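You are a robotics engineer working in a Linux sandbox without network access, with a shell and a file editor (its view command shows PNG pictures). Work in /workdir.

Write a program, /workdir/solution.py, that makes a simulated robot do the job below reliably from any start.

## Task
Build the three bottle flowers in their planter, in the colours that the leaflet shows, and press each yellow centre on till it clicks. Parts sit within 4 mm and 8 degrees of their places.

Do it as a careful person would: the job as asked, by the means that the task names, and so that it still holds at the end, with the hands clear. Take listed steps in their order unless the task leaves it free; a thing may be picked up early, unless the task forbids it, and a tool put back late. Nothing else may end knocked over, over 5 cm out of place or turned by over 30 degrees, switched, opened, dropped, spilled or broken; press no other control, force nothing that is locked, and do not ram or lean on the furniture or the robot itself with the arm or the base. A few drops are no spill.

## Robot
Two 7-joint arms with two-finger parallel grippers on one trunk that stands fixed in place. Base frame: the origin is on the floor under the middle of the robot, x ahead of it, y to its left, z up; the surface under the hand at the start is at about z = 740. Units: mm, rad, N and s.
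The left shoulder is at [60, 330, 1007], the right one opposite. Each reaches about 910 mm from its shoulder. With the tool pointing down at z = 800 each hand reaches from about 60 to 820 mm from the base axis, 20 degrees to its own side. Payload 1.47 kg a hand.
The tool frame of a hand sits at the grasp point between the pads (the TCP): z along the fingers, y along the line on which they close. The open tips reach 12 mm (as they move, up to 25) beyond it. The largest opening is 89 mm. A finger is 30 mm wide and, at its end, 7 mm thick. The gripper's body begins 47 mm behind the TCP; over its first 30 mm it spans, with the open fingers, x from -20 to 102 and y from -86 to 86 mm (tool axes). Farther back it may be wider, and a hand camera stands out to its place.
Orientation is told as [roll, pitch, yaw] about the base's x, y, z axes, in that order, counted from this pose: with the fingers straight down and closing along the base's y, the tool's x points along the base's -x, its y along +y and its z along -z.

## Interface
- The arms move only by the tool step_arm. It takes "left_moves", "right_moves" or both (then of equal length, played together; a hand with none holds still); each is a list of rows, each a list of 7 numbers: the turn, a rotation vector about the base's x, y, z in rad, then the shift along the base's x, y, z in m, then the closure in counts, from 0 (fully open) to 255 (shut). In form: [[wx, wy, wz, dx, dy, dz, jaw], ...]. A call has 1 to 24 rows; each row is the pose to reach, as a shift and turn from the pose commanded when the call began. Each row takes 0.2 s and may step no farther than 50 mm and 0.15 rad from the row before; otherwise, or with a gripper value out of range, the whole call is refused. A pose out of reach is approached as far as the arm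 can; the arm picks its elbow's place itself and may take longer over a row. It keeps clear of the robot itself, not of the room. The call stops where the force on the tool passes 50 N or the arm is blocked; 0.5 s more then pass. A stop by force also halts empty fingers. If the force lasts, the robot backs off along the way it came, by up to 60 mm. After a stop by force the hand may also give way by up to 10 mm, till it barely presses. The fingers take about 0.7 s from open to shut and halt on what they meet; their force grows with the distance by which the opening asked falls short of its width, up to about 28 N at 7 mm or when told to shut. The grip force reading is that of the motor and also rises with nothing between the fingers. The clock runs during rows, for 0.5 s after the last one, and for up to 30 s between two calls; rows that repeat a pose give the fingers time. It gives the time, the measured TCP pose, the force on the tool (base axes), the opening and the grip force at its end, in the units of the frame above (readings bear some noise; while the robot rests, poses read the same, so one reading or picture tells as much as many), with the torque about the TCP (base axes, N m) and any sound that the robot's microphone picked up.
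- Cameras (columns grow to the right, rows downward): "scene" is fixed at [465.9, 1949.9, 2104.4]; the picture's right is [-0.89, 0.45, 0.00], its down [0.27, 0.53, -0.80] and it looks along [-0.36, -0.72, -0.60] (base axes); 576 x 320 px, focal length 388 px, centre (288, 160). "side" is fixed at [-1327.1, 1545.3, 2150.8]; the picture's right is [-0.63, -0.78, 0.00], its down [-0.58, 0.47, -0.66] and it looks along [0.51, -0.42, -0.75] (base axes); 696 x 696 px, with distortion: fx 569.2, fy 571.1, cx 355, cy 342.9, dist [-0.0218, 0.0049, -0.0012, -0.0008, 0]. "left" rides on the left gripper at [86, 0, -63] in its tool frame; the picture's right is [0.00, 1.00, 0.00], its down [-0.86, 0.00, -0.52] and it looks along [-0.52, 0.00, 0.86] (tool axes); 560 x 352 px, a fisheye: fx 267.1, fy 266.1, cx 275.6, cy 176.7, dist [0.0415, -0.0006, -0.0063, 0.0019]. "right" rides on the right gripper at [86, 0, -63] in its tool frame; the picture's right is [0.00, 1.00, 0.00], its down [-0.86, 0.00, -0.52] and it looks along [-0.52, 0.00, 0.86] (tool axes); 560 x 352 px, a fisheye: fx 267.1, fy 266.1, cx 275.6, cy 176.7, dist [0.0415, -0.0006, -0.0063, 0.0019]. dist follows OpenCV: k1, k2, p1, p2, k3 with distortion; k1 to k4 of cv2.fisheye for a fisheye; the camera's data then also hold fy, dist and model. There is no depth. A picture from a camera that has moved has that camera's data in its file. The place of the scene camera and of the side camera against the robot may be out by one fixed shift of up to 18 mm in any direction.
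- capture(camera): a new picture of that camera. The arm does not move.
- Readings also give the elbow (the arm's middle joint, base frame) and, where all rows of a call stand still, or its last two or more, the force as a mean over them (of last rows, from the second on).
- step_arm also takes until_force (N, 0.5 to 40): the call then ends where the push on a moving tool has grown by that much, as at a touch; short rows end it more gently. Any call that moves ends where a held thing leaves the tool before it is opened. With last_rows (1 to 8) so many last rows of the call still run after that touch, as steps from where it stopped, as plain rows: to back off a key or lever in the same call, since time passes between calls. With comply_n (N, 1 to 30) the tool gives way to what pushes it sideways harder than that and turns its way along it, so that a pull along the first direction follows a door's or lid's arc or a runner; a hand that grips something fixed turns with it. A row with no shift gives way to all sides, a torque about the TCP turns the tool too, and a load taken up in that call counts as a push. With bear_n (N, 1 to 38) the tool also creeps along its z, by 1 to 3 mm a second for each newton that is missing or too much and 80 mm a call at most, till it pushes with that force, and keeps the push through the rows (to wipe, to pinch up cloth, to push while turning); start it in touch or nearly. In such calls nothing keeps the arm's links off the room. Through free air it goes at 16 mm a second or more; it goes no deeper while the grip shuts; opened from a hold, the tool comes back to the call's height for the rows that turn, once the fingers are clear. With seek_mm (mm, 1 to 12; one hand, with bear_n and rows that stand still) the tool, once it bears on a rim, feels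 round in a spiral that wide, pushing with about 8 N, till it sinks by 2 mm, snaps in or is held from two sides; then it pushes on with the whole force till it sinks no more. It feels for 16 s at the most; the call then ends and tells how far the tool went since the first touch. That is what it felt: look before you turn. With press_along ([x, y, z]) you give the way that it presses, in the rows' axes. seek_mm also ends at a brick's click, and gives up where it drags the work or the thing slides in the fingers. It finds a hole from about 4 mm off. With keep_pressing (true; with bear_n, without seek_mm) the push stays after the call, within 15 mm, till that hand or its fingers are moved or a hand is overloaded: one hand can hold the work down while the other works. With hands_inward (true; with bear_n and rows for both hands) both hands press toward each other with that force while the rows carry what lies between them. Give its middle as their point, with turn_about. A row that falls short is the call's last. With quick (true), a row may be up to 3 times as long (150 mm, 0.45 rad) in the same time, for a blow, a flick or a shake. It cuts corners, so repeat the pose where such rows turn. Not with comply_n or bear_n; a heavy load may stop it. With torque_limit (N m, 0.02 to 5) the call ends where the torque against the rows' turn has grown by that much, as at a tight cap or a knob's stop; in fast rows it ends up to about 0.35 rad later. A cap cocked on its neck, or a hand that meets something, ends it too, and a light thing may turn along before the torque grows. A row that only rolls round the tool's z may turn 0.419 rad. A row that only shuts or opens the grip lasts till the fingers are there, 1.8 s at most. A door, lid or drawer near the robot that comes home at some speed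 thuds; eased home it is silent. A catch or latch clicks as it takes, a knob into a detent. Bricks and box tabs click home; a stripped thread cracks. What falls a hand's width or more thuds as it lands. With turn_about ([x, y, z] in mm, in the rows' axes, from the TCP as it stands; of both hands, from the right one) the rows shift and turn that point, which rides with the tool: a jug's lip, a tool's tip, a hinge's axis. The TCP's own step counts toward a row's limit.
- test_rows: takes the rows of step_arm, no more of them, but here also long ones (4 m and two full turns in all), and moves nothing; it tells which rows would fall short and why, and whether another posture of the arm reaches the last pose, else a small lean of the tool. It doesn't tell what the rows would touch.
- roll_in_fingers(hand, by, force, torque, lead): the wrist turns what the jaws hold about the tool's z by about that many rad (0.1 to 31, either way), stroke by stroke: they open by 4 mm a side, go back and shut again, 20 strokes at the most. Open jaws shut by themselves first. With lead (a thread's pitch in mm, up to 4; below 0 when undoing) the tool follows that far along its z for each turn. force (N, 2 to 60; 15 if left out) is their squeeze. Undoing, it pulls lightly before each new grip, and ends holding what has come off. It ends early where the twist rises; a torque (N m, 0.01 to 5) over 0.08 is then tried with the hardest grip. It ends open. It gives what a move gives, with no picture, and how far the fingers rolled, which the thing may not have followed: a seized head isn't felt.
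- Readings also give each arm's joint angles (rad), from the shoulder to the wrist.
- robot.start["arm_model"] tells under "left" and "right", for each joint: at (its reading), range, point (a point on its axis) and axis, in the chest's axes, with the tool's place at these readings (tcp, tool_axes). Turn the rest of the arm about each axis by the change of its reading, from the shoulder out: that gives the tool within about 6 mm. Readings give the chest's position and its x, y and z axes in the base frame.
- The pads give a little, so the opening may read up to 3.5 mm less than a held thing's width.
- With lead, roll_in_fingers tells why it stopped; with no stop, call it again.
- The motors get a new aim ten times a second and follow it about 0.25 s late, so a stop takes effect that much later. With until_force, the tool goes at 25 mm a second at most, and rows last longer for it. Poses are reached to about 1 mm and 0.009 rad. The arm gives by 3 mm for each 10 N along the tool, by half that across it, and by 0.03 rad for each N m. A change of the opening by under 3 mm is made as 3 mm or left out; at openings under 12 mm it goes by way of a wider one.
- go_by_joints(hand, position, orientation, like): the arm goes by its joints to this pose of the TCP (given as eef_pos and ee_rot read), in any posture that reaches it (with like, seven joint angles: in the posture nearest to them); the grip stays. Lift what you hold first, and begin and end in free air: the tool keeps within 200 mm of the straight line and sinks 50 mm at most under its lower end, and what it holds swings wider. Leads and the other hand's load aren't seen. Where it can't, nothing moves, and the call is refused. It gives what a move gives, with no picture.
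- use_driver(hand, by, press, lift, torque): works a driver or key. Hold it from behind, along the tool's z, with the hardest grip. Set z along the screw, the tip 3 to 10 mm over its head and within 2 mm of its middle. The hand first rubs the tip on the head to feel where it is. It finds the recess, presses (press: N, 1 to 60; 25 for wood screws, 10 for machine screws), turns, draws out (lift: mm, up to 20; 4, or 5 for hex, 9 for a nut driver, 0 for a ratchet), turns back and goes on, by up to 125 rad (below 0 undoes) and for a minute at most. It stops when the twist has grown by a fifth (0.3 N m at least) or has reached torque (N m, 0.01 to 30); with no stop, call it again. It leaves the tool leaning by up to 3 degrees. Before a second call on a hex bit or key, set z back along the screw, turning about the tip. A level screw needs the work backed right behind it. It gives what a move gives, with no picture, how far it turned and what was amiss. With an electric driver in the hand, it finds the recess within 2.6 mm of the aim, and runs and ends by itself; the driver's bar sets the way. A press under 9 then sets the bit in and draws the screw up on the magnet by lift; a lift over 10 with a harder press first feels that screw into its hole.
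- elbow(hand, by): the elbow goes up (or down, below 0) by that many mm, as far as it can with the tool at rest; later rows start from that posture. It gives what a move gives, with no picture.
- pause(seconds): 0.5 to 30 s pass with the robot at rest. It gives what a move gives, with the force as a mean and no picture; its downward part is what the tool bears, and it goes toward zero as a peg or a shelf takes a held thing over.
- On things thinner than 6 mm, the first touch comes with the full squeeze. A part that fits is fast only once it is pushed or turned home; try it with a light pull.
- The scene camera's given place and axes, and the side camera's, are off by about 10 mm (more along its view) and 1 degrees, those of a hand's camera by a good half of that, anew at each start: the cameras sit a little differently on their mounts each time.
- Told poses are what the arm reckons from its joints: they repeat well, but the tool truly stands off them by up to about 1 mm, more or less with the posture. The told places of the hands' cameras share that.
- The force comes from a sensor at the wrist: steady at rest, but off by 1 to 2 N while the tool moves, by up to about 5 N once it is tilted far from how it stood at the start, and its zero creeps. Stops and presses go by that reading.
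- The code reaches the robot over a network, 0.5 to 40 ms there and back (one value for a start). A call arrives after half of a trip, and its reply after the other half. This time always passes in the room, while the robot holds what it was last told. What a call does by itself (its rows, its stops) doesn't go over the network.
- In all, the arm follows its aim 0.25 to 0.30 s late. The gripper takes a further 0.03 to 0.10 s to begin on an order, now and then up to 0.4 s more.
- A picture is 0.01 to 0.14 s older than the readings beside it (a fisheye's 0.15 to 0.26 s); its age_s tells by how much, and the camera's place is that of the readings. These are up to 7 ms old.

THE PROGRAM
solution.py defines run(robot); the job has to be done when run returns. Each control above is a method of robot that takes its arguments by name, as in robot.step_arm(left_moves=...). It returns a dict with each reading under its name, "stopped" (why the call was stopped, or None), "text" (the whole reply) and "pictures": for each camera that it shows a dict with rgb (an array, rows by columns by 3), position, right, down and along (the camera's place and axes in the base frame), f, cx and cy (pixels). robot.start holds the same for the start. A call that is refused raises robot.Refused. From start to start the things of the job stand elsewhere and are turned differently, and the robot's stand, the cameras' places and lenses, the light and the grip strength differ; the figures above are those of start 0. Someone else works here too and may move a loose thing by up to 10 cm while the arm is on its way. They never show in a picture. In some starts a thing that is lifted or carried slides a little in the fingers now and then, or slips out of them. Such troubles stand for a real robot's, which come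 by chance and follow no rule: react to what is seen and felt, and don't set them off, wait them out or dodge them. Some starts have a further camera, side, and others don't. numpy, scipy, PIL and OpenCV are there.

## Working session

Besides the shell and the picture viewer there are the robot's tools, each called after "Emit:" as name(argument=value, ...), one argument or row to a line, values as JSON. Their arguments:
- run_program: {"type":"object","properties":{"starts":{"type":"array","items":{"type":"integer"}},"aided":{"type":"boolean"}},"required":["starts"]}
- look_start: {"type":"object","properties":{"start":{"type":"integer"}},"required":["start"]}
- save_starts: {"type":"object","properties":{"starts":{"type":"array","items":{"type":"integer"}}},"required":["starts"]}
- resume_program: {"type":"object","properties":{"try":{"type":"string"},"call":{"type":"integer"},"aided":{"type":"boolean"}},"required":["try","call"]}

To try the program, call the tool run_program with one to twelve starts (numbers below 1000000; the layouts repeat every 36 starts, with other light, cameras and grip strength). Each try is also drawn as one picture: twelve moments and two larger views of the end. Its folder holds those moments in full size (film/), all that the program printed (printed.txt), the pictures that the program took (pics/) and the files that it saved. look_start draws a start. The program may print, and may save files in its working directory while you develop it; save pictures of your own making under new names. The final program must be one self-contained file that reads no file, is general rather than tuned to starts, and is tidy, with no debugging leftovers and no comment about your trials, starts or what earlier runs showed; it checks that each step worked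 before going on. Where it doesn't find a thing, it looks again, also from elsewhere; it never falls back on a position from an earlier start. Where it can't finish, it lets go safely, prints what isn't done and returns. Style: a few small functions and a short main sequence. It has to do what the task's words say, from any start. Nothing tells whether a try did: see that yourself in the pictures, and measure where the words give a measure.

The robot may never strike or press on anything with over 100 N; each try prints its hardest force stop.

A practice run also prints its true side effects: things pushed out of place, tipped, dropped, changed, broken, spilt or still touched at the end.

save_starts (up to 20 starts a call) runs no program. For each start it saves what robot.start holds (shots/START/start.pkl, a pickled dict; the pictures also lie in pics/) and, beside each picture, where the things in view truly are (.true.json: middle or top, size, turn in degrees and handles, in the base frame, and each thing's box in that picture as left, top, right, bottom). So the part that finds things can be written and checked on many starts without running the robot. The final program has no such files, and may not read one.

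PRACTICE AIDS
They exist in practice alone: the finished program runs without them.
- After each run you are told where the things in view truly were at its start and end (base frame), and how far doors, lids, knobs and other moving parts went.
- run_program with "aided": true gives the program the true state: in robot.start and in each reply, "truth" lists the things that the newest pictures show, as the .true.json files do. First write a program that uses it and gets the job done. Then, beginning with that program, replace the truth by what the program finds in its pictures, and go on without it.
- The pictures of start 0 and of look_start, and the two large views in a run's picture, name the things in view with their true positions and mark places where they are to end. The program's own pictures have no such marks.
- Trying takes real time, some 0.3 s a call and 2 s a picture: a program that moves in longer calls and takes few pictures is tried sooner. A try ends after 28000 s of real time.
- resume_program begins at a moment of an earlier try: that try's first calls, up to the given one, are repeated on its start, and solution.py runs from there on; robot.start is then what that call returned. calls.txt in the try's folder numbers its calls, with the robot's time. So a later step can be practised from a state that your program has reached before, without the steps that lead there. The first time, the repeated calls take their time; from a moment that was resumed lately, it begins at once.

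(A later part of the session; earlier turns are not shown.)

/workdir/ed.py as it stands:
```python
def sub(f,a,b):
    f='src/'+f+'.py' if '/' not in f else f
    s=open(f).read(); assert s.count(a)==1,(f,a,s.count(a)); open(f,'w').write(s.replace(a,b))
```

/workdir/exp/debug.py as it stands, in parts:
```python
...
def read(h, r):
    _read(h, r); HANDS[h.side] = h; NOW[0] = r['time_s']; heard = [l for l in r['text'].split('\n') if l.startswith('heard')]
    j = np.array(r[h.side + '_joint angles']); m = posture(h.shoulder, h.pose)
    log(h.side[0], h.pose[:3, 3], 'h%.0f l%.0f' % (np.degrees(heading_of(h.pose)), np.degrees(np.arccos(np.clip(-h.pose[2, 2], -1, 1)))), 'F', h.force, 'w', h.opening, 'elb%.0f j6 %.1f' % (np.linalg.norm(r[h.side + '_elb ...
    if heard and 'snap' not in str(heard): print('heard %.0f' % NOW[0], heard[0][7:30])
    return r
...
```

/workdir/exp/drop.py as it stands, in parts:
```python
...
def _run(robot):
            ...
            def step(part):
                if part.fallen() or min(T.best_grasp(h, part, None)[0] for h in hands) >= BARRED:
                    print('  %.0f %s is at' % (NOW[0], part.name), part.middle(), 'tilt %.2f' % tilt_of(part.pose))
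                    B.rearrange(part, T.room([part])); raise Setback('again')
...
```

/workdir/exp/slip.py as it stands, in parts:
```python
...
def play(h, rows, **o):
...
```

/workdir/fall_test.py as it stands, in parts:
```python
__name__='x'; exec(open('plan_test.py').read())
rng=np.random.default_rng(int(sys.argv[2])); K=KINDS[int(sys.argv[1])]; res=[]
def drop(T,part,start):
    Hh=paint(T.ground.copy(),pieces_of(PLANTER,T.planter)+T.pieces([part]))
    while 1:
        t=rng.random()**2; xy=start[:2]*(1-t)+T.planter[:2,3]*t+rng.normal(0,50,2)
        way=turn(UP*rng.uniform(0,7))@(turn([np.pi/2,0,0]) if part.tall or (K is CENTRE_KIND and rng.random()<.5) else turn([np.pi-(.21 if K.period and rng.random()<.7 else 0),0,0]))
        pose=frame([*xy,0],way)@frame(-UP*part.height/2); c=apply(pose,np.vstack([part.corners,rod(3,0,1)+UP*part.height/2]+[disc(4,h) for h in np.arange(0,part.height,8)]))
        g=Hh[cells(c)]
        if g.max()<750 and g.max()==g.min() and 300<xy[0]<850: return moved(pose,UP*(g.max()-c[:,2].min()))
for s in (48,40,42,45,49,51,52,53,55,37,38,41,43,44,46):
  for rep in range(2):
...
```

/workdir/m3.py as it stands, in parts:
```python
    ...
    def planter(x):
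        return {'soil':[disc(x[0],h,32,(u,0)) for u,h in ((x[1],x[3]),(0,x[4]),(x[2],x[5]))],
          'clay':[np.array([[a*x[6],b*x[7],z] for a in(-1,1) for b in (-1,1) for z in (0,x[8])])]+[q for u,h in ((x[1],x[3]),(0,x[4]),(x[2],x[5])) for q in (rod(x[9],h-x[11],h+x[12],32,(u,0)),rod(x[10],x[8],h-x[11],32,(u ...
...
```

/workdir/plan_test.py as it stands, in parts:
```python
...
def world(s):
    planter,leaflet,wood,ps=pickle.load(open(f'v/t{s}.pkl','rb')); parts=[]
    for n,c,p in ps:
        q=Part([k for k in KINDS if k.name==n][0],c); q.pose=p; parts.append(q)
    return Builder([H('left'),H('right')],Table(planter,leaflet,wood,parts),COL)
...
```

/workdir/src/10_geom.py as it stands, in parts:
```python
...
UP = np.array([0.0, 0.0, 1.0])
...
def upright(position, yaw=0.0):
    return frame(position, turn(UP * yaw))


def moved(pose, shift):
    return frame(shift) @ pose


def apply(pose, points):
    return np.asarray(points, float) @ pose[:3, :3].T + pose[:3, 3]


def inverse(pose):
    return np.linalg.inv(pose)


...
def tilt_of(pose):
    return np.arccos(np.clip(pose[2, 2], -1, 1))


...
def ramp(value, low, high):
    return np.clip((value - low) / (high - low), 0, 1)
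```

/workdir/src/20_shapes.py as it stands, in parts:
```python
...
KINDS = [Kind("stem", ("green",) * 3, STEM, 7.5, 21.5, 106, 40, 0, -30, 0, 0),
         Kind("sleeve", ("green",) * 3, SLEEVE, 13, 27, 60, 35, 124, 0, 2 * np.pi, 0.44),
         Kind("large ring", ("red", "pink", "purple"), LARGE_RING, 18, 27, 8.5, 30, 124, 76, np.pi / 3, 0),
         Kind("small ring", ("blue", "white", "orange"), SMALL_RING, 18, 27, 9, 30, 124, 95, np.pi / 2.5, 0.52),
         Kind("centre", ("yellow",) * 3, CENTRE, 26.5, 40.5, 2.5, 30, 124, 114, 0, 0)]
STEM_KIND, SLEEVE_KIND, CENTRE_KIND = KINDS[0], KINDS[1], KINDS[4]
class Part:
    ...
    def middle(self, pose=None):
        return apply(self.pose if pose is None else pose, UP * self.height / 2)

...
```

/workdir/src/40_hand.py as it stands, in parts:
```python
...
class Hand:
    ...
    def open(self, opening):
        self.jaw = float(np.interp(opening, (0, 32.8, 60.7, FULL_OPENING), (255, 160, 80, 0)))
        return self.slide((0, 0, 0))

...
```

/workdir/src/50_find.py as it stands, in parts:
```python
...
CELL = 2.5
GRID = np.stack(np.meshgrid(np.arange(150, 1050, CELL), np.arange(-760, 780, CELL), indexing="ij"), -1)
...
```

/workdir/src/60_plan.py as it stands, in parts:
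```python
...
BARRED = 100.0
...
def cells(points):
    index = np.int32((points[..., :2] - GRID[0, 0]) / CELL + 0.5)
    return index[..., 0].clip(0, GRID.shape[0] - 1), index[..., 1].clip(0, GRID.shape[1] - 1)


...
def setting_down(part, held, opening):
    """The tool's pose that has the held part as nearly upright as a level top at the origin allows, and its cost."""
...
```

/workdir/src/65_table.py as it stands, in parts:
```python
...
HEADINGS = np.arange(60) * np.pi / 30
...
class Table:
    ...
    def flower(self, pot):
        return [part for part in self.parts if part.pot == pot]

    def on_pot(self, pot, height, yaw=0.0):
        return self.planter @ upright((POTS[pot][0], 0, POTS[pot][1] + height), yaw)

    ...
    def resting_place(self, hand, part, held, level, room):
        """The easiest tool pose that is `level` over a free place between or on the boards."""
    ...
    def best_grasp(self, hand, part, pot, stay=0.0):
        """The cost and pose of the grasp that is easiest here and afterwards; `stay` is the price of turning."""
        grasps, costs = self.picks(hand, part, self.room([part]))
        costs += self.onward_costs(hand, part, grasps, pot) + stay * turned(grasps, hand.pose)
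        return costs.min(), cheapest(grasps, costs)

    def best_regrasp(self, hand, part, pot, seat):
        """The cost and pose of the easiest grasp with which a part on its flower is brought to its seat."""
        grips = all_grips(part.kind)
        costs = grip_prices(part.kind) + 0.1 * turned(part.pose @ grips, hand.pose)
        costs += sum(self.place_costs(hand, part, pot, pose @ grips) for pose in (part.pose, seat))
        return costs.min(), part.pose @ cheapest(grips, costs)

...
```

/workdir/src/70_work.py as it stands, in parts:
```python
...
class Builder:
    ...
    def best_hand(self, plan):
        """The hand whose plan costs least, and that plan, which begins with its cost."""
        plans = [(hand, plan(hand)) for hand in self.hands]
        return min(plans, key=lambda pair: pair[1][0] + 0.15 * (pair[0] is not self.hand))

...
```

```bash
cd /workdir; cat src/60_plan.py src/40_hand.py
```

```text
# ---------------------------------------------------------------- room to move

BARRED = 100.0
MARGINS = ((1, BARRED), (2, 3.0), (4, 1.0), (8, 0.3))  # cells of room beside the hand, and the cost of lacking them


def surface(xs, ys, zs, spacing):
    axes = [np.linspace(low, high, int(np.ceil((high - low) / spacing)) + 1) for low, high in (xs, ys, zs)]
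    points = box(*axes)
    return points[((points == points.min(0)) | (points == points.max(0))).any(1)]


@lru_cache
def hand_points(opening):
    """Points on the outside of the gripper and its camera, in the tool's frame."""
    y, z = opening / 2, finger_advance(opening)
    finger = np.vstack([surface((-12, 12), (y, y + 7.3), (z - 30, z + 12), 6),
                        surface((-15, 15), (y, y + 7.3), (z - 30, z + 9), 6),
                        surface((-12, 12), (y + 7, y + 14), (z - 32, z - 1), 8),
                        surface((-20, 20), (y + 7, y + 26), (z - 45, z - 22), 9),
                        surface((-16, 16), (y + 26, y + 54), (-80, z - 38), 9)])
    return np.vstack([finger, finger * (1, -1, 1), surface((-29, 29), (-55, 55), (-95, -41), 10),
                      surface((-39, 39), (-55, 55), (-135, -95), 10), surface((-62, -39), (-24, 24), (-124, -72), 10),
                      surface((29, 114), (-27, 27), (-125, -74), 10), surface((70, 114), (-27, 27), (-74, -48), 10)])


def cells(points):
    index = np.int32((points[..., :2] - GRID[0, 0]) / CELL + 0.5)
    return index[..., 0].clip(0, GRID.shape[0] - 1), index[..., 1].clip(0, GRID.shape[1] - 1)


def round_kernel(radius):
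    return cv2.getStructuringElement(cv2.MORPH_ELLIPSE, (2 * radius + 1,) * 2)


def paint(heights, pieces):
    for piece in pieces:
        mask = np.zeros(heights.shape, np.uint8)
        cv2.fillConvexPoly(mask, cv2.convexHull(np.stack(cells(piece)[::-1], 1)), 1)
        np.maximum(heights, mask * np.float32(piece[:, 2].max()), out=heights)
    return heights


def strain(shoulder, poses):
    """The cost of tool poses to the arm: 0 if it is at ease, BARRED or more beyond its limits."""
    angles, wrist, _ = posture(shoulder, poses)
    span, aside = (np.linalg.norm((wrist - shoulder)[..., :axes], axis=-1) for axes in (3, 2))
    limits = ((span, 570, FARTHEST), (span, 270, 180), (aside, 200, 110), (angles[..., 5], 0.6, 0.22),
              (abs(angles[..., 4]), 1.1, 1.9), (abs(angles[..., 6]), 1.2, 2.7),
              (-np.sign(shoulder[1]) * poses[..., 1, 3], 150, 340))
    used = np.array([(value - easy) / (limit - easy) for value, easy, limit in limits]).clip(0)
    return (used ** 2 + BARRED * (used > 1)).sum(0)


class Room:
    """The heights of everything on the table, against which poses of a hand are weighed."""

    def __init__(self, heights):
        self.levels = [cv2.dilate(heights, round_kernel(room)) for room, _ in MARGINS]

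    def crowding(self, shoulder, poses, points):
        points = points @ np.swapaxes(poses[..., :3, :3], -1, -2) + poses[..., None, :3, 3]
        where = cells(points)
        cost = sum(price * (points[..., 2] < level[where]).any(-1) for level, (_, price) in zip(self.levels, MARGINS))
        _, wrist, elbow = posture(shoulder, poses)
        joints = [poses[..., :3, 3] - back * poses[..., :3, 2] for back in (160, 205, 247)]
        joints += [wrist + share * (elbow - wrist) for share in (0, 0.15, 0.3, 0.45, 0.6)]
        belly = np.stack(joints, -2)[..., None, :] + np.vstack([disc(40, -20, 0, 8), disc(22, -48, 0, 5)])
        gap = (belly[..., 2] - self.levels[-1][cells(belly)]).min((-1, -2), initial=np.inf)
        return cost + BARRED * (gap < 5) + ramp(gap, 35, 5)

    def cost(self, shoulder, poses, points, lifted=None, base=0):
        """The cost of tool poses, which are approached from the `lifted` ones."""
        cost = base + np.maximum(strain(shoulder, poses), strain(shoulder, poses if lifted is None else lifted))
        free = np.flatnonzero(cost < BARRED)
        for batch in np.array_split(free, len(free) // 200 + 1):
            cost.flat[batch] += self.crowding(shoulder, poses.reshape(-1, 4, 4)[batch], points)
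        return cost

    def hides(self, point, eyes):
        """For each eye, whether something stands between it and the point."""
        sight = point + (eyes - point)[:, None] * np.linspace(0.15, 1, 40)[:, None]
        return (sight[..., 2] < self.levels[2][cells(sight)]).any(1)

    def route(self, hand, goal, points, gap):
        """Goals that lead up, across and down, no higher than it takes to pass `gap` over everything.

        Also tells whether the arm can follow them.
        """
        best = np.inf, None, False
        for height in np.arange(max(hand.pose[2, 3], goal[2, 3]), 1300, 25):
            goals = [within_reach(hand.shoulder, moved(end, UP * (height - end[2, 3]))) for end in (hand.pose, goal)]
            legs = [np.array(hand.path(start, end, 30)) for start, end in zip((hand.pose, *goals), (*goals, goal))]
            strains = [strain(hand.shoulder, leg).max() for leg in legs]
            crowding = [self.crowding(hand.shoulder, shifted(leg, -UP * sink), points).max()
                        for leg, sink in zip(legs, (0, gap, 0))]
            cost = height / 200 + sum(strains) + 3 * sum(crowding)
            best = min(best, (cost, goals + [goal], max(strains) < BARRED), key=lambda way: way[0])
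            if best[0] < height / 200 + 0.6:
                break
        return best[1:]


def within_reach(shoulder, pose, spare=8):
    for _ in range(4):
        arm = posture(shoulder, pose)[1] - shoulder
        pose = moved(pose, -unit(arm * (1, 1, 0)) * max(0, np.linalg.norm(arm) - FARTHEST + spare))
    return pose


def grip_pose(width, heading, lean):
    """The tool's pose with the lower corner of the fingertips at height 0 and the pads beside the z axis."""
    pose, tip = tool_pose((0, 0, 0), heading, lean), 12 + finger_advance(width)
    pad = apply(pose, (-6 * np.clip(lean / 0.3, -1, 1), 0, tip - 6))
    corner = (tip - 3) * np.cos(lean) + 12 * abs(np.sin(lean)) + 3
    return moved(pose, (-pad[0], -pad[1], corner))


def touching(pose, point):
    """The tool's pose, shifted so that the lowest part of its shut fingertips is at this point."""
    points = apply(pose, hand_points(0))
    return moved(pose, point - points[points[:, 2] < points[:, 2].min() + 1].mean(0))


def lean_in_hand(held):
    """The tool's lean when a part that is held like this stands upright."""
    return np.arctan2(held[0, 2], -held[2, 2])


def setting_down(part, held, opening):
    """The tool's pose that has the held part as nearly upright as a level top at the origin allows, and its cost."""
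    lean, best = lean_in_hand(held), (None, np.inf)
    for allowed in np.linspace(np.clip(lean, -1.3, 1.3), 0, 20):
        pose = frame(rotation=held[:3, :3].T @ turn([0, allowed - lean, 0]))
        low, lowest = (apply(pose, points)[:, 2].min() for points in (apply(held, part.corners), hand_points(opening)))
        drop = max(0, low - lowest + 1)
        cost = abs(allowed - lean) + drop / 25
        if cost < best[1]:
            best = moved(pose, (*-part.middle(pose @ held)[:2], drop - low)), cost
    return best


def way_out(poses):
    """The most upward direction in which open fingers come off a part."""
    return unit(UP - poses[..., :3, 1] * poses[..., 2:3, 1])


def turned(poses, other):
    """A measure of how far poses are turned from another: 1.4 for each radian."""
    return np.linalg.norm((poses - other)[..., :3, :3], axis=(-1, -2))


def shifted(poses, shifts):
    poses = np.array(poses)
    poses[..., :3, 3] += shifts
    return poses
# ---------------------------------------------------------------- a hand with its camera

CAMERA = frame((86, 0, -63), turn([0, -0.5438, 0]) @ turn(UP * np.pi / 2))


def tool_pose(position, heading=0.0, lean=0.6):
    """The fingers lean from straight down toward the heading, with the camera on that side."""
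    return frame(position, turn(UP * heading) @ turn([0, -lean, 0]) @ turn(UP * np.pi) @ TOOL_DOWN)


def heading_of(pose):
    return yaw_of(pose[:3, :3] @ tool_pose((0, 0, 0), 0, 0)[:3, :3].T)


def finger_advance(opening):
    """How much farther the tips reach than when they are fully open."""
    return np.interp(opening, (0, 15, 33, 60, 75, FULL_OPENING), (13, 13, 12, 8, 4.5, 0))


def finger_pieces(opening):
    """A generous cover of both fingers and their links, in the tool's frame."""
    y, z = opening / 2, finger_advance(opening)
    return [piece * (1, side, 1) for side in (-1, 1) for piece in (
        box((-15.5, 15.5), (y - 0.3, y + 7.8), (z - 30, z + 12.5)),
        box((-12, 12), (y, y + 14), (z - 32, z - 1)),
        np.vstack([box((-18, 18), (y, y + 17), (z - 25, z - 45)), box((-12, 12), (y + 50,), (z - 55,))]))]


class Hand:
    def __init__(self, robot, side):
        self.robot, self.side = robot, side
        self.sign = 1 if side == "left" else -1
        self.shoulder = np.array([60.0, 330.0 * self.sign, 1007.0])
        self.camera, self.balance, self.bias, self.jaw = CAMERA, np.ones(3), np.zeros(3), 0
        self.read(robot.start)

    def read(self, reply):
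        self.reply = reply
        self.pose = frame(reply[self.side + "_eef_pos"] + self.bias,
                          Rotation.from_euler("xyz", reply[self.side + "_ee_rot"]).as_matrix() @ TOOL_DOWN)
        self.opening = reply[self.side + "_width"]
        self.force = np.array(reply[self.side + "_contact_force"], float)
        return reply

    def rows(self, poses, origin):
        return [[*turn_vector(pose[:3, :3] @ origin[:3, :3].T), *(pose - origin)[:3, 3] / 1000, self.jaw]
                for pose in poses]

    def play(self, rows, **options):
        return self.read(self.robot.step_arm(**{self.side + "_moves": np.array(rows, float).tolist()}, **options))

    def bearing(self, pose):
        return np.arctan2(*(pose[:3, 3] - self.shoulder)[1::-1])

    def path(self, start, goal, pace):
        """Poses along a straight line that starts and ends gently and never winds the wrist round its back."""
        first, last = (self.bearing(pose) + wrap(heading_of(pose) - self.bearing(pose)) for pose in (start, goal))
        lean = turn(-UP * first) @ start[:3, :3]
        bend = turn_vector(turn(-UP * last) @ goal[:3, :3] @ lean.T)
        shift = (goal - start)[:3, 3]
        steps = max(np.linalg.norm(shift) / pace, np.hypot(last - first + bend[2], np.hypot(*bend[:2])) / 0.13)
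        speeds = np.ones(int(steps) + 2)
        speeds[[0, -1]] = 0.5
        return [frame(start[:3, 3] + t * shift, turn(UP * (first + t * (last - first))) @ turn(t * bend) @ lean)
                for t in np.cumsum(speeds) / speeds.sum()]

    def go(self, *goals, pace=40.0):
        """Moves through free air by way of the goals. Tells whether the last one was reached."""
        origin, poses = self.pose, []
        for start, goal in zip((self.pose, *goals), goals):
            poses += self.path(start, goal, pace) if abs(goal - start).max() > 1e-3 else []
        far = len(poses) > 3
        while poses:
            count = self.safe_rows()
            batch, poses = poses[:count] + [goals[-1]] * 2 * (len(poses) <= count), poses[count:]
            if self.play(self.rows(batch, origin))["stopped"] or not self.near(batch[-1], 6):
                self.rest()
                return False
            origin = self.pose if far and self.raise_elbow() else batch[-1]
        return True

    def safe_rows(self):
        """How many rows may be played at once: the elbow strays by up to 30 mm in each, and must not get far out."""
        return int(np.clip((560 - self.sign * self.reply[self.side + "_elbow"][1]) / 30, 2, 7))

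    def swing(self, pose):
        """Goes by the joints to a pose high above the work, which also puts the elbow up and unwinds the wrist."""
        angles, joints = Rotation.from_matrix(pose[:3, :3] @ TOOL_DOWN).as_euler("xyz"), posture(self.shoulder, pose)[0]
        try:
            self.read(self.robot.go_by_joints(hand=self.side, position=(pose[:3, 3] - self.bias).tolist(),
                                              orientation=angles.tolist(), like=joints.tolist()))
        except self.robot.Refused:
            return False
        return True

    def raise_elbow(self):
        """Brings the elbow back up if it has swung aside, and tells whether it had."""
        sag = posture(self.shoulder, self.pose)[2] - self.reply[self.side + "_elbow"]
        if np.linalg.norm(sag) < 80:
            return False
        with suppress(self.robot.Refused):
            self.read(self.robot.elbow(hand=self.side, by=float(sag[2] + 70)))
        return True

    def near(self, pose, distance):
        return np.linalg.norm((pose - self.pose)[:3, 3]) < distance \
            and np.linalg.norm(turn_vector(pose[:3, :3] @ self.pose[:3, :3].T)) < distance / 100

    def slide(self, shift, step=6.0, **options):
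        """A straight move from the pose last commanded, as is needed in touch with something."""
        count = int(np.clip(np.ceil(np.linalg.norm(shift) / step), 1, 22))
        rows = [[0, 0, 0, *np.multiply(shift, k / count / 1000), self.jaw] for k in range(1, count + 1)]
        return self.play(rows + rows[-1:] * 2, **options)

    def feel(self, shift, force, step=5.0):
        """A straight move that ends at a touch. Tells whether it went all the way."""
        return not self.slide(shift, step, until_force=force)["stopped"]

    def rest(self):
        return self.read(self.robot.pause(seconds=0.5))

    def open(self, opening):
        self.jaw = float(np.interp(opening, (0, 32.8, 60.7, FULL_OPENING), (255, 160, 80, 0)))
        return self.slide((0, 0, 0))

    def view(self, picture, opening):
        view = View(picture, self.camera)
        hidden = cv2.dilate(silhouette(view, finger_pieces(opening)), np.ones((3, 3), np.uint8)) > 0
        return View(picture, told_tool(picture) @ self.camera, self.balance, hidden)

    def capture(self):
        """A picture; its pose is steadier than the tool's reading, which is brought in line with it."""
        picture = self.robot.capture(camera=self.side)["pictures"][self.side]
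        self.pose = told_tool(picture)
        self.bias = self.pose[:3, 3] - self.reply[self.side + "_eef_pos"]
        return picture

    def look(self):
        return self.view(self.capture(), self.opening)

    def calibrate(self, place):
        """Finds how the camera sits on its mount, and its colour cast, by turning it on the spot."""
        pictures = []
        for heading, lean in ((0, 0.5), (0.7, 0.5), (0, 0.1), (-0.7, 0.5)):
            pose = tool_pose((0, 0, 0), heading, lean)
            self.go(moved(pose, place - apply(pose, self.camera[:3, 3])))
            pictures.append(self.capture())
            if len(pictures) == 1:
                self.camera = seat_by_fingers(pictures[0], self.camera)
        self.camera = self.camera @ frame(rotation=turn(turn_by_features(pictures, self.camera)))
        still = np.median([picture["rgb"] for picture in pictures], axis=0)
        self.camera = seat_by_fingers(dict(pictures[0], rgb=still), self.camera)
        self.balance = table_balance([self.view(picture, self.opening) for picture in pictures])
        return pictures


def told_tool(picture):
    axes = np.array([picture["right"], picture["down"], picture["along"]]).T
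    return frame(picture["position"], turn(turn_vector(axes))) @ inverse(CAMERA)


def seat_by_fingers(picture, camera):
    """Shifts the camera so that the open fingers lie where its picture shows them."""
    view = View(picture, camera)
    starts = [frame(camera[:3, 2] * depth) for depth in (0, -8, 8, -16, 16)]
    fits = [fit([view], OPEN_FINGERS, start, (10, 10, 10, 0, 0, 0), (14, 8, 4, 2, 2)) for start in starts]
    return inverse(max(fits, key=lambda result: result[1])[0]) @ camera


def turn_by_features(pictures, camera):
    """The small turn of the camera with which pictures from one spot agree on where their features lie."""
    sift, spots, pairs = cv2.SIFT_create(contrastThreshold=0.015, enable_precise_upscale=True), [], []
    for picture in pictures:
        view = View(picture, camera)
        clear = 1 - cv2.dilate(silhouette(view, finger_pieces(FULL_OPENING)), np.ones((15, 15), np.uint8))
        points, marks = sift.detectAndCompute(cv2.cvtColor(picture["rgb"], cv2.COLOR_RGB2GRAY), clear)
        if len(points) > 10:
            rays = View(picture, np.eye(4)).rays([point.pt for point in points])
            spots.append((told_tool(picture) @ camera, rays, marks))
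    for index, (pose, rays, marks) in enumerate(spots):
        for other, other_rays, other_marks in spots[:index]:
            good = [a for a, b in cv2.BFMatcher().knnMatch(marks, other_marks, k=2) if a.distance < 0.75 * b.distance]
            pairs.append((pose, rays[[m.queryIdx for m in good]], other, other_rays[[m.trainIdx for m in good]]))

    def misses(spin):
        gaps = [spin * 0.1]
        for pose, rays, other, other_rays in pairs:
            rays = rays @ (pose[:3, :3] @ turn(spin)).T
            parallax = (pose - other)[:3, 3] * np.maximum(-rays[:, 2:], 0) / (pose[2, 3] - TABLE)
            gaps.append((unit(rays + parallax) - other_rays @ (other[:3, :3] @ turn(spin)).T).ravel())
        return np.concatenate(gaps)

    spin = np.zeros(3)
    for scale in (0.01, 0.003, 0.0015):
        spin = least_squares(misses, spin, loss="cauchy", f_scale=scale).x
    return spin


def table_balance(views):
    """Gains for red, green and blue that make the table top a middle grey."""
    pixels = np.mgrid[10:550:5, 10:340:5].reshape(2, -1).T
    colours = []
    for view in views:
        x, y, _ = view.at_height(pixels, TABLE).T
        near = view.sees(pixels) & (abs(x - view.pose[0, 3]) < 200) & (abs(y - view.pose[1, 3]) < 300)
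        colours.append(view.picture["rgb"][pixels[near, 1], pixels[near, 0]] + 1.0)
    colours = np.concatenate(colours)
    tint = np.log(colours / colours.mean(1, keepdims=True))
    middle = np.array([0.0, 0.0, 0.04])
    for spread in (0.15, 0.08, 0.05, 0.04):
        chosen = np.linalg.norm(tint - middle, axis=1) < spread
        middle = np.median(tint[chosen], axis=0)
    return 125 / np.median(colours[chosen].mean(1)) / np.exp(middle)
```

```bash
cd /workdir; cat dev.py | head -30; cat > smoke.py <<'E'
__name__='x'; exec(open('plan_test.py').read())
import time
src=open('fall_test.py').read()
rng=np.random.default_rng(1)
exec(src[src.index('def drop'):src.index('for s in (48')])
for s,K in ((48,SLEEVE_KIND),(40,SLEEVE_KIND),(42,CENTRE_KIND),(45,KINDS[2]),(49,STEM_KIND)):
    B=world(s); T=B.table; n=1
    for k in KINDS[:KINDS.index(K)+1]:
        ps=[p for p in T.parts if p.kind is k]
        for pot,p in enumerate(ps):
            if k is K and pot==n: part=p; break
            p.pot=pot; p.pose=T.on_pot(pot,k.seat,k.yaw)
    part.pose=drop(T,part,part.pose[:3,3]); t=time.process_time()
    h,(c,g)=B.best_hand(lambda h:T.best_grasp(h,part,None)); held=inverse(g)@part.pose; play=part.play(); origin=part.pose
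    t1=time.process_time()
    level=setting_down(part,held,play)[0]
    if part.kind is STEM_KIND or part.tall and tilt_of(level @ held) > 0.08:
        level = moved(origin, UP * part.kind.width / 2 - part.middle(origin)) @ inverse(held)
    room=T.room([part]); part.pose=None
    goal=T.resting_place(h,part,held,level,room); t2=time.process_time()
    print(s,K.name,'grasp %.1f'%c,'goal',(goal@held)[:3,3].round(),'tilt %.2f'%tilt_of(goal@held),'%.1f %.1f'%(t1-t,t2-t1))
    # force lying
    level = moved(origin, UP * part.kind.width / 2 - part.middle(origin)) @ inverse(held)
    if part.tall:
        goal=T.resting_place(h,part,held,level,room); part.pose=goal@held
        print('   lying at',part.middle().round(),'next %.1f'%B.best_hand(lambda h:T.best_grasp(h,part,None))[1][0],'%.1f'%(time.process_time()-t2))
    top=T.flower(1)[-1] if T.flower(1) else None
    top=T.flower(0)[-1]; seat=top.pose; top.pot=None; top.pose=seat@upright((0,0,0),.9); t=time.process_time()
    h,(c,g)=B.best_hand(lambda h:T.best_regrasp(h,top,0,seat)); print('   regrasp',top.name,h.side,'%.1f'%c,'%.1f'%(time.process_time()-t))
E
python3 smoke.py
```

```text
import glob,pickle,json,sys
import numpy as np
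for f in sorted(glob.glob('/workdir/src/[0-8]*.py')): exec(compile(open(f).read(),f,'exec'))
np.set_printoptions(precision=2,suppress=True,linewidth=160)
def draw(view,items,centre=None,half=70,scale=4):
    """items: list of (shape,pose)"""
    im=np.clip(view.rgb,0,255).astype(np.uint8)
    if centre is None: o=np.zeros(2); im=cv2.resize(im,None,fx=scale,fy=scale,interpolation=cv2.INTER_CUBIC)
    else:
        o=np.round(view.project(centre))-half
        im=cv2.resize(cv2.getRectSubPix(im,(2*half+1,2*half+1),tuple(map(float,o+half))),None,fx=scale,fy=scale,interpolation=cv2.INTER_CUBIC)
    for shape,pose in items:
        for colour,pieces in shape.items():
            pts,edges,n,found=match_edges(view,[apply(pose,p) for p in pieces],colour,2)
            for q,f in zip(view.project(pts),found):
                cv2.circle(im,tuple(np.int32((q-o+.5)*scale-.5)),1,(0,255,0) if f else (255,0,255),-1)
    return im
def sheet(ims,cols,out='/workdir/v/a.png'):
    h=max(i.shape[0] for i in ims); w=max(i.shape[1] for i in ims)
    ims=[cv2.copyMakeBorder(i,0,h-i.shape[0],0,w-i.shape[1],cv2.BORDER_CONSTANT) for i in ims]
    while len(ims)%cols: ims.append(np.zeros_like(ims[0]))
    cv2.imwrite(out,np.vstack([np.hstack(ims[i:i+cols]) for i in range(0,len(ims),cols)])[:,:,::-1])
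def shape_fit(make,x0,obs,sig,iters=6,reach=(4,3,2,2,2,2)):
    """obs: list of [views,pose,freedom]; fits shape params jointly with poses (numerical, via normal displacement)"""
    x=np.array(x0,float); sig=np.array(sig,float)
    for it in range(iters):
        rows=[]
        for o in obs: o[1],sh=fit(o[0],make(x),o[1],o[2],(reach[it],2))
        data=[]
        S=make(x)
48 sleeve grasp 1.2 goal [460. -51. 746.] tilt 1.57 0.5 0.9
   lying at [425. -35. 746.] next 0.0 1.2
   regrasp green sleeve right 0.2 0.6
40 sleeve grasp 100.0 goal [ 550. -110.  740.] tilt 0.00 0.4 0.1
   lying at [ 550. -110.  746.] next 0.1 0.9
   regrasp green sleeve right 0.2 0.4
42 centre grasp 106.8 goal [628. 309. 764.] tilt 1.69 1.7 1.8
   regrasp yellow centre left 0.1 0.5
45 large ring grasp 5.8 goal [600. 324. 788.] tilt 1.46 1.4 0.9
   regrasp red large ring left 0.0 0.7Traceback (most recent call last):
  File "/workdir/smoke.py", line 20, in <module>
    goal=T.resting_place(h,part,held,level,room); t2=time.process_time()
  File "/workdir/src/65_table.py", line 104, in resting_place
    costs = room.cost(hand.shoulder, shifted(places @ level, UP * 2), hand_points(part.kind.play), base=prices)
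                                             ~~~~~~~^~~~~~~
ValueError: matmul: Input operand 1 has a mismatch in its core dimension 0, with gufunc signature (n?,k),(k,m?)->(n?,m?) (size 4 is different from 0)
```

```bash
cd /workdir; grep -n -A14 "def free_spots" keep/src_v5/65_table.py; grep -n -A22 "def put_aside" keep/src_v5/70_work.py; cat src/20_shapes.py
```

```text
397:    def put_aside(self, room):
398-        """Sets the held part down, as upright as may be, where it will be easy to take again."""
399-        hand, part, held = self.hand, self.part, self.held
400-        level = setting_down(part, held, self.play)[0]
401-        if part.kind is STEM_KIND or part.tall and tilt_of(level @ held) > 0.08:
402-            level = moved(self.origin, UP * part.kind.width / 2 - part.middle(self.origin)) @ inverse(held)
403-        racked = part.kind is STEM_KIND and tilt_of(self.origin) < 0.05
404-        goal = self.origin @ inverse(held) if racked else self.table.resting_place(hand, part, held, level, room)
405-        self.travel(moved(goal, UP * part.kind.draw))
406-        hand.feel(-UP * (part.kind.draw + 4), 3, 2)
407-        self.check_grip()
408-        tipping = tilt_of(goal @ held) > 0.08
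409-        self.let_go(-hand.pose[:3, 2] if tipping else way_out(hand.pose))
410-        if tipping:
411-            part.lose(part.pose)
412-
413-    def drag(self, part):
414-        """Draws a part that cannot be gripped where it lies into the open."""
415-        (cost, tool, shift), hand = min(((self.table.best_drag(hand, part), hand) for hand in self.hands),
416-                                        key=lambda way: way[0][0])
417-        if cost >= BARRED:
418-            raise Stuck(f"the {part.name} is out of reach")
419-        self.use(hand)
# ---------------------------------------------------------------- the kit, as convex pieces by colour
# Each part's frame has its origin in the middle of its foot and z along its axis.

def disc(radius, height, x=0.0, corners=24):
    angles = np.arange(corners) * 2 * np.pi / corners
    return np.stack([x + radius * np.cos(angles), radius * np.sin(angles), np.full(corners, float(height))], 1)


def rod(radius, low, high, x=0.0, corners=24):
    return np.vstack([disc(radius, low, x, corners), disc(radius, high, x, corners)])


def box(xs, ys, zs):
    return np.array([[x, y, z] for x in xs for y in ys for z in zs], float)


def pieces_of(shape, pose):
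    return [apply(pose, piece) for pieces in shape.values() for piece in pieces]


def ring_pieces(petals, height, middle, length, width, rise):
    angles = np.linspace(-1.95, 1.95, 13)
    x = np.append(middle + length * np.cos(angles), [8, 8])
    y = np.append(width * np.sin(angles), [3.9, -3.9])
    petal = np.stack([x, y, np.polyval(rise[1:], x - 8) + rise[0] * y * y], 1)
    return [rod(9, 0, height)] + [petal @ turn(UP * k * 2 * np.pi / petals).T for k in range(petals)]


def leaf(root, tip, low, high):
    return np.array([[root + (tip - root) * t, side * width, low + (high - low) * t - 14 * t * (1 - t)]
                     for t, width in zip(np.linspace(0, 1, 6), (2.7, 7.3, 9.1, 8.2, 5.0, 0.2)) for side in (-1, 1)])


def finger_slab(half_width, tip, ys):
    angles = np.linspace(0, np.pi / 2, 4)
    edge = [(side * (half_width - 3 + 3 * np.cos(a)), tip - 3 + 3 * np.sin(a)) for side in (-1, 1) for a in angles]
    return np.array([[x, y, z] for x, z in edge + [(-half_width, -8), (half_width, -8)] for y in ys])


POTS = [(94.0, 46.0), (0.0, 80.0), (-94.0, 60.0)]  # place along the planter and height, from the white dot's end
PLANTER = {"soil": [disc(25.3, height, x, 32) for x, height in POTS],
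           "clay": [box((-124.5, 124.5), (-34.7, 34.7), (0, 15))]
           + [piece for x, top in POTS for piece in (rod(31, top - 10, top, x, 32), rod(27, 15, top - 10, x))]}
STEM = {"green": [rod(3.78, 0, 138.3, corners=16)], "yellow": [rod(3.78, 138.3, 154, corners=16)]}
STEM_TIP = {"yellow": STEM["yellow"]}
POT_TOP = {"soil": [disc(25.3, 0, corners=32)], "dark": [disc(4.2, 0)]}
SLEEVE = {"green": [rod(6.5, 0, 76, corners=16), leaf(6, 39.5, 8.8, 38.7), leaf(-6, -37.6, 22, 47.6)]}
CENTRE = {"yellow": [np.vstack([rod(13.25, 0, 12.5), disc(12.1, 14)])]}
LARGE_RING = ring_pieces(6, 19, 28.7, 12.3, 13.9, (0.0117, 0.0007, 0.38, -0.3))
SMALL_RING = ring_pieces(5, 18, 21.4, 8.5, 11.0, (0.0192, 0.0159, 0.18, 1.4))
OPEN_FINGERS = {"dark": [finger_slab(half_width, tip, side * np.array(ys)) for side in (-1, 1)
                         for half_width, tip, ys in ((14.7, 10.6, (44.45, 46.45)), (15, 12, (46.45, 51.8)))]}

SHEET = frame((0, 0, 4), turn([0, 0.524, 0]))  # the leaflet's frame lies in the middle of its foot, x toward its back
LEAFLET = {"white": [apply(SHEET, box((0,), (-211, 211), (0, 301)))]}
EASEL = [box((x, x + 10), (-214, 214), (0, min(x + 16, 306 - x, 156) * 1.73)) for x in range(-3, 305, 10)]
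RACK_BAR, SLEEVE_PEG = box((-101, 101), (-13, 13), (0, 26)), rod(4, 0, 26)
PLANTER_TO_WALL, RACK_TO_WALL = 735, 340  # the table's right end stands against a wall, at least so far off
RING_PEGS = [rod(4, 0, 22) + (x, y, 0) for x in (-93, 0, 93) for y in (-55, 73)]
PRINTED_RINGS = {"large ring": [(120, 58), (151.5, 72), (183, 71)],  # across and up the sheet, pot by pot
                 "small ring": [(120, 77), (151.5, 92), (183, 91)]}


@dataclass(eq=False)
class Kind:
    """A kind of part. Heights on a flower count from the top of its pot."""
    name: str
    colours: tuple
    pieces: object
    width: float    # between the fingers
    play: float     # how far they open round it
    grip: float     # how far above its foot the fingers end
    draw: float     # how far it is lifted to come clear of what it stands in
    mouth: float    # height of its foot as it begins to slide on
    seat: float     # height of its foot at the end
    period: float   # the turn after which it looks the same; 0 if it is round
    yaw: float      # its turn against the planter in the leaflet

    def shape(self, colour):
        return self.pieces if isinstance(self.pieces, dict) else {colour: self.pieces}


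KINDS = [Kind("stem", ("green",) * 3, STEM, 7.5, 21.5, 106, 40, 0, -30, 0, 0),
         Kind("sleeve", ("green",) * 3, SLEEVE, 13, 27, 60, 35, 124, 0, 2 * np.pi, 0.44),
         Kind("large ring", ("red", "pink", "purple"), LARGE_RING, 18, 27, 8.5, 30, 124, 76, np.pi / 3, 0),
         Kind("small ring", ("blue", "white", "orange"), SMALL_RING, 18, 27, 9, 30, 124, 95, np.pi / 2.5, 0.52),
         Kind("centre", ("yellow",) * 3, CENTRE, 26.5, 40.5, 2.5, 30, 124, 114, 0, 0)]
STEM_KIND, SLEEVE_KIND, CENTRE_KIND = KINDS[0], KINDS[1], KINDS[4]


class Part:
    def __init__(self, kind, colour):
        self.kind, self.colour, self.shape = kind, colour, kind.shape(colour)
        self.name = f"{colour} {kind.name}"
        self.corners = np.concatenate(pieces_of(self.shape, frame()))
        self.height = self.corners[:, 2].max()
        self.radius = np.hypot(*self.corners[:, :2].T).max()
        self.tall = self.height > 50
        self.skin = np.vstack([self.corners[::3], (self.corners[::3] + self.corners[::3].mean(0)) / 2])
        self.pose = self.last_seen = self.pot = None
        self.sits, self.studied, self.misses = False, False, []

    def middle(self, pose=None):
        return apply(self.pose if pose is None else pose, UP * self.height / 2)

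    def lose(self, pose):
        self.pose, self.last_seen = None, self.middle(pose)

    def fallen(self):
        return self.pose is not None and tilt_of(self.pose) > 0.9

    def width(self):
        """What the fingers close on: a fallen ring is taken by the tips of its petals."""
        return 1.95 * self.radius if self.fallen() and not self.tall else self.kind.width

    def play(self):
        """How far the fingers open round it."""
        return min(self.width() + 14, FULL_OPENING) if self.fallen() else self.kind.play
```

```bash
cd /workdir; grep -n -A16 "def resting_place" keep/src_v5/65_table.py; cat src/50_find.py
```

```text
82:    def resting_place(self, hand, part, held, level, room):
83-        """The easiest tool pose that is `level` over a free place between or on the boards."""
84-        heights, resting = self.heights(), level @ held
85-        flat = cv2.dilate(heights, None) == cv2.erode(heights, None)
86-        bare = self.between & flat & (heights == TABLE + 9 * self.boards)
87-        size = np.hypot(*apply(resting, part.corners)[:, :2].T).max()
88-        spare = cv2.distanceTransform(np.uint8(bare), cv2.DIST_L2, 5)[::10, ::10] * CELL - size
89-        spots, spare = np.dstack([GRID, heights])[::10, ::10][spare > 0], spare[spare > 0]
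90-        places = np.array([[upright(spot, yaw) for yaw in HEADINGS[::5]] for spot in spots])
91-        prices = (2 * ramp(spare, 60, 0) ** 2 + np.linalg.norm(spots - self.planter[:3, 3], axis=1) / 1000)[:, None]
92-        if part.tall and tilt_of(resting) > 1:  # it is easiest to take again with its foot pointing out and aside
93-            outward = dot((places @ resting)[..., :3, 2], unit(spots - hand.shoulder)[:, None])[..., 0]
94-            prices = prices + 3 * abs(outward + 0.4)
95-        costs = room.cost(hand.shoulder, shifted(places @ level, UP * 2), hand_points(part.kind.play), base=prices)
96-        return places[np.unravel_index(costs.argmin(), costs.shape)] @ level
97-
98-    def best_drag(self, hand, part):
# ---------------------------------------------------------------- finding things

CELL = 2.5
GRID = np.stack(np.meshgrid(np.arange(150, 1050, CELL), np.arange(-760, 780, CELL), indexing="ij"), -1)


def plan_map(views, colour, height, doubt=0.3):
    """How far the views agree that each cell of the grid has this colour at this height."""
    total, count = np.zeros(GRID.shape[:2], np.float32), np.zeros(GRID.shape[:2], np.float32)
    for view in views:
        pixels = view.project(np.insert(GRID[::4, ::4], 2, height, axis=2))
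        pixels = cv2.remap(np.float32(pixels), *np.float32(np.indices(total.shape)[::-1] / 4), cv2.INTER_LINEAR,
                           borderMode=cv2.BORDER_REPLICATE)
        seen = view.sees(pixels)
        total += sample(view.likeness(colour), pixels) * seen
        count += seen
    return total / (count + doubt)


def spots(score, radius, count):
    """The places of the best round patches in a map."""
    inner, outer = (cv2.GaussianBlur(score, (0, 0), radius * k / CELL) for k in (0.5, 1.2))
    score, size = inner - outer, 2 * int(radius / CELL) + 1
    rows, columns = np.nonzero((score == cv2.dilate(score, np.ones((size, size), np.uint8))) & (score > 0.04))
    return GRID[rows, columns][np.argsort(-score[rows, columns])[:count]]


def oblong(score, depth, length, yaws, allowed=True):
    """The pose on the table of the best oblong patch in a map; it is `length` long along its own y."""
    along = np.linspace(-0.45, 0.45, 8)
    score, best = cv2.GaussianBlur(score, (0, 0), 1.5), (-np.inf, None)
    for yaw in yaws:
        kernel = np.zeros((2 * int(length / 2 / CELL) + 15,) * 2, np.float32)
        for side in (-1, 1):
            for gap, weight in ((-6, 1), (6, -1)):
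                marks = np.vstack([box((side * (depth / 2 + gap),), along * length, (0,)),
                                   box(along * depth, (side * (length / 2 + gap),), (0,))]) @ turn(UP * yaw).T
                np.add.at(kernel, tuple(np.int32(np.round(marks[:, :2] / CELL)).T + len(kernel) // 2), weight)
        match = cv2.filter2D(score, -1, kernel) * allowed
        if match.max() > best[0]:
            best = match.max(), upright([*GRID[np.unravel_index(match.argmax(), match.shape)], TABLE], yaw)
    return best[1]


def best_views(views, point, count=4):
    seeing = [view for view in views if view.sees(view.project(point + box((-15, 15), (-15, 15), (0,)))).all()]
    return sorted(seeing, key=lambda view: np.linalg.norm(view.local(point)))[:count]


def settle(views, shape, starts, freedom, enough=0.8, reaches=(10, 6, 4, 2.5, 2)):
    """The best of the fits from these starts, the likeliest of which come first."""
    best = starts[0], 0.0
    for start in starts:
        result = fit(views, shape, start, freedom, reaches)
        if result[1] > best[1] + 0.02:
            best = result
        if best[1] > enough:
            break
    return best


def find_planter(views):
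    guess = oblong(plan_map(views, "clay", TABLE + 13), 70, 250, np.arange(0, np.pi, 0.1))
    starts = [guess @ upright((0, 0, 0), yaw) for yaw in (-np.pi / 2, np.pi / 2)]
    return settle(best_views(views, guess[:3, 3], 6), PLANTER, starts, (15, 15, 2, 0, 0, 0.1), 1)


def find_leaflet(views, planter):
    behind = (GRID[..., 0] > planter[0, 3]) & (abs(GRID[..., 1] - planter[1, 3]) < 300)
    guess = oblong(plan_map(views, "white", TABLE + 3), 20, 420, np.arange(-0.6, 0.6, 0.04), behind)
    return fit(views, LEAFLET, guess @ frame((-10, 0, 0)), (15, 15, 0, 0, 0, 0.05), (10, 6, 4, 2))


def read_leaflet(views, leaflet, kind):
    """The colours of a kind of ring, pot by pot, as they are printed."""
    def chroma(rgb):
        return np.array([rgb[0] - (rgb[1] + rgb[2]) / 2, 0.866 * (rgb[1] - rgb[2])])

    def tint(view, spot):
        patch, around = (sample(view.rgb, view.project(apply(leaflet @ SHEET, box(
            (0,), spot[0] + np.linspace(-wide, wide, 15), spot[1] + np.linspace(-high, high, 15))))[None])[0]
            for wide, high in ((9, 4), (25, 40)))
        return chroma(patch.mean(0) / np.percentile(around, 85, axis=0))

    def kinship(colours):
        hues = [np.exp(1j * np.radians(HUES[colour][0])) if colour in HUES else 0j for colour in colours]
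        return sum(t @ (hue.real, hue.imag) / (np.linalg.norm(t) + 0.05) for t, hue in zip(tints, hues))

    tints = [sum(tint(view, spot) for view in best_views(views, apply(leaflet @ SHEET, (0, *spot)), 3))
             for spot in PRINTED_RINGS[kind.name]]
    return max(permutations(kind.colours), key=kinship)


def rest_poses(part, place, fallen=False):
    """Ways in which a part may rest over this place, the likeliest first."""
    period = part.kind.period
    ways = [turn(UP * yaw) for yaw in (np.arange(0, period, 0.53 if part.tall else period / 2.9) if period else [0])]
    if not part.tall:
        tips = [turn(UP * way) @ turn([0.45, 0, 0]) @ turn(-UP * way) for way in np.arange(5) * np.pi / 2.5]
        ways += [tip @ way for tip in tips for way in ways]
        ways += [way @ turn([np.pi, 0, 0]) for way in ways if fallen and period]
    if fallen:
        rolls = (0, np.pi) if part.tall else (0, period / 2) if period else (0,)
        ways += [turn(UP * way) @ turn([tilt, 0, 0]) @ turn(UP * roll) for tilt in (1.57, 1.05, 2.1)
                 for way in np.arange(12) * np.pi / 6 for roll in rolls]
    lows = [((part.corners - UP * part.height / 2) @ way.T)[:, 2].min() for way in ways]
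    return [frame(place - UP * low, way) @ frame(-UP * part.height / 2) for way, low in zip(ways, lows)]


def find_parts(views, part, count):
    """Up to so many poses of standing parts like this one, the surest first."""
    heights = {STEM_KIND: (800, 840, 875), SLEEVE_KIND: (785, 815)}.get(part.kind, (753,))
    score, found = np.min([plan_map(views, part.colour, height) for height in heights], axis=0), []
    for place in spots(score, 8 if part.tall else part.radius, count + 4):
        starts = rest_poses(part, np.append(place, TABLE + (9 if part.tall else 5)))
        freedom = (8, 8, 5, 0.01, 0.01, 0.3) if part.tall else (8, 8, 5, 0.15, 0.15, 0.3)
        pose, share = settle(best_views(views, part.middle(starts[0]), 5), part.shape, starts, freedom)
        if share > 0.35 and all(np.linalg.norm((pose - other)[:2, 3]) > 20 for _, other in found):
            found.append((share, pose))
        if sum(share > 0.6 for share, _ in found) >= count:
            break
    return [pose for _, pose in sorted(found, key=lambda result: -result[0])[:count]]


def poses_along(cloud, part):
    """Poses of a stem that lies along a cloud of points, either way round."""
    middle, line = cloud.mean(0), np.linalg.svd(cloud - cloud.mean(0), full_matrices=False)[2][0]
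    ways = [turn(UP * np.arctan2(y, x)) @ turn([0, np.arccos(z), 0]) for x, y, z in (line, -line)]
    return [frame(middle, way) @ frame(-UP * (part.height / 2 + shift)) for shift in (-8, -28, 12) for way in ways]


def without_backdrop(view, part):
    """The same picture without those patches of a part's colour that are too large for it."""
    mask = cv2.morphologyEx(np.uint8(view.likeness(part.colour) > 0.5), cv2.MORPH_OPEN, np.ones((5, 5), np.uint8))
    _, labels, stats, _ = cv2.connectedComponentsWithStats(mask)
    size = np.hypot(2 * part.radius, part.height) * view.focal[0] / (view.pose[2, 3] - TABLE)
    return view.hiding(mask * (stats[labels, cv2.CC_STAT_AREA] > 1.5 * size ** 2))


def filled(views, part, pose):
    """How much of a part's silhouettes shows its colour."""
    masks = [silhouette(view, pieces_of(part.shape, pose)) > 0 for view in views]
    shown = sum(view.likeness(part.colour)[mask & ~view.hidden].sum() for view, mask in zip(views, masks))
    return shown / (np.sum(masks) + 1)


def find_stray(views, part):
    """The pose of a part that may lie anywhere and any way up, or None."""
    heights = np.arange(TABLE + 5, TABLE + 200, 7)
    views = [without_backdrop(view, part) for view in views]
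    layers = np.stack([np.float32(plan_map(views, part.colour, height, 1) > 0.55) for height in heights], -1)
    where = np.argwhere(layers)
    cloud = np.column_stack([GRID[where[:, 0], where[:, 1]], heights[where[:, 2]]])
    inner, outer = (gaussian_filter(layers, (part.radius * k / CELL,) * 2 + (1,))[tuple(where.T)] for k in (0.5, 1.2))
    density, best = inner - outer, (None, 0.35)
    for _ in range(4):
        if len(cloud) < 20 or best[1] > 0.55:
            break
        peak = cloud[density.argmax()]
        near = np.linalg.norm(cloud - peak, axis=1) < max(part.height, 2 * part.radius)
        if part.kind is STEM_KIND:
            starts = poses_along(cloud[near], part)
        else:
            starts = rest_poses(part, np.append(cloud[near, :2].mean(0), TABLE + 5), True)
            starts += [moved(start, UP * (peak[2] - part.middle(start)[2])) for start in starts if peak[2] > TABLE + 35]
        result = settle(views, part.shape, starts, (8, 8, 6, 0.15, 0.15, 0.25), 1 if part.tall else 0.8)
        if result[1] > best[1] and filled(views, part, result[0]) > 0.3:
            best = result
        cloud, density = cloud[~near], density[~near]
    return best[0]


def hole_side(views, part):
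    """The pose of a centre, turned over if the views show the hole in its foot at the other end."""
    votes = 0
    for view in views:
        facing = unit(view.pose[:3, 3] - part.middle()) @ part.pose[:3, 2]
        circles = [view.project(apply(part.pose, disc(radius, part.height * (facing > 0)))) for radius in (2, 9)]
        inner, outer = sample(view.hsv[..., 2], circles)
        votes += facing * (ramp(inner.min() / np.median(outer), 0.7, 0.9) - 0.5)
    return part.pose if votes >= 0 else part.pose @ frame(UP * part.height, turn([np.pi, 0, 0]))


def find_kit(views):
    """All the parts; those that the views don't show have no pose."""
    parts = []
    for kind in KINDS:
        for colour in dict.fromkeys(kind.colours):
            alike = [Part(kind, colour) for _ in range(kind.colours.count(colour))]
            for part, pose in zip(alike, find_parts(views, alike[0], len(alike))):
                part.pose = pose
            parts += alike
    return parts
```

```bash
cd /workdir; cat src/10_geom.py | sed -n 1,74p; python3 - <<'E'
from ed import sub
sub('65_table','''        size = np.hypot(*apply(resting, part.corners)[:, :2].T).max()
        spare = cv2.distanceTransform(np.uint8(bare), cv2.DIST_L2, 5)[::10, ::10] * CELL - size
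        spots, spare = np.dstack([GRID, heights])[::10, ::10][spare > 0], spare[spare > 0]
        places = np.array([[upright(spot, yaw) for yaw in HEADINGS[::5]] for spot in spots])
        prices = (2 * ramp(spare, 60, 0) ** 2 + np.linalg.norm(spots - self.planter[:3, 3], axis=1) / 1000)[:, None]
''','''        clear = cv2.distanceTransform(np.uint8(bare), cv2.DIST_L2, 5) * CELL
        spots = np.dstack([GRID, heights])[::10, ::10][clear[::10, ::10] > 15]
        places = np.array([[upright(spot, yaw) for yaw in HEADINGS[::5]] for spot in spots])
        spare = np.array([[clear[cells(apply(place @ resting, part.skin))].min() for place in row] for row in places])
        prices = 2 * ramp(spare, 60, 0) ** 2 + BARRED * (spare < CELL)
        prices += np.linalg.norm(spots - self.planter[:3, 3], axis=1)[:, None] / 1000
''')
E
python3 smoke.py
```

```text
"""Builds three flowers in their planter: stems, leaf sleeves, large rings, small rings and centres, in that order.

The hand cameras find everything by fitting known shapes to coloured edges. Each part is gripped, measured in the
fingers, threaded by feel and checked by sight or by its click. A part that was moved or dropped is searched for.
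"""
from contextlib import suppress
from copy import copy
from dataclasses import dataclass
from functools import lru_cache
from itertools import permutations

import cv2
import numpy as np
from scipy.ndimage import gaussian_filter
from scipy.optimize import least_squares
from scipy.spatial.transform import Rotation

# ---------------------------------------------------------------- frames (mm, rad)

TABLE = 740.0
FULL_OPENING = 88.9
UP = np.array([0.0, 0.0, 1.0])
TOOL_DOWN = np.diag([-1.0, 1.0, -1.0])


def turn(vector):
    return Rotation.from_rotvec(np.array(vector, float)).as_matrix()


def turn_vector(matrix):
    return Rotation.from_matrix(matrix).as_rotvec()


def frame(position=(0, 0, 0), rotation=np.eye(3)):
    pose = np.eye(4)
    pose[:3, :3], pose[:3, 3] = rotation, position
    return pose


def upright(position, yaw=0.0):
    return frame(position, turn(UP * yaw))


def moved(pose, shift):
    return frame(shift) @ pose


def apply(pose, points):
    return np.asarray(points, float) @ pose[:3, :3].T + pose[:3, 3]


def inverse(pose):
    return np.linalg.inv(pose)


def unit(vector):
    return vector / (np.linalg.norm(vector, axis=-1, keepdims=True) + 1e-12)


def yaw_of(pose):
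    return np.arctan2(pose[1, 0] - pose[0, 1], pose[0, 0] + pose[1, 1])


def tilt_of(pose):
    return np.arccos(np.clip(pose[2, 2], -1, 1))


def wrap(angle, period=2 * np.pi):
    return (angle + period / 2) % period - period / 2


def ramp(value, low, high):
    return np.clip((value - low) / (high - low), 0, 1)

48 sleeve grasp 1.2 goal [563. 219. 756.] tilt 1.57 0.5 1.1
   lying at [525. 215. 756.] next 0.2 1.5
   regrasp green sleeve right 0.2 0.6
40 sleeve grasp 100.0 goal [575. -85. 740.] tilt 0.00 0.4 0.3
   lying at [550. -60. 746.] next 0.0 1.0
   regrasp green sleeve right 0.2 0.3
42 centre grasp 106.8 goal [525. 308. 764.] tilt 1.69 1.3 1.5
   regrasp yellow centre left 0.1 0.4
45 large ring grasp 5.8 goal [575. 349. 788.] tilt 1.46 1.1 0.9
   regrasp red large ring left 0.0 0.6
49 stem grasp 0.3 goal [ 429. -131.  744.] tilt 1.57 0.3 0.4
   lying at [400. -60. 744.] next 0.0 0.6
   regrasp green stem left 0.1 0.7
```

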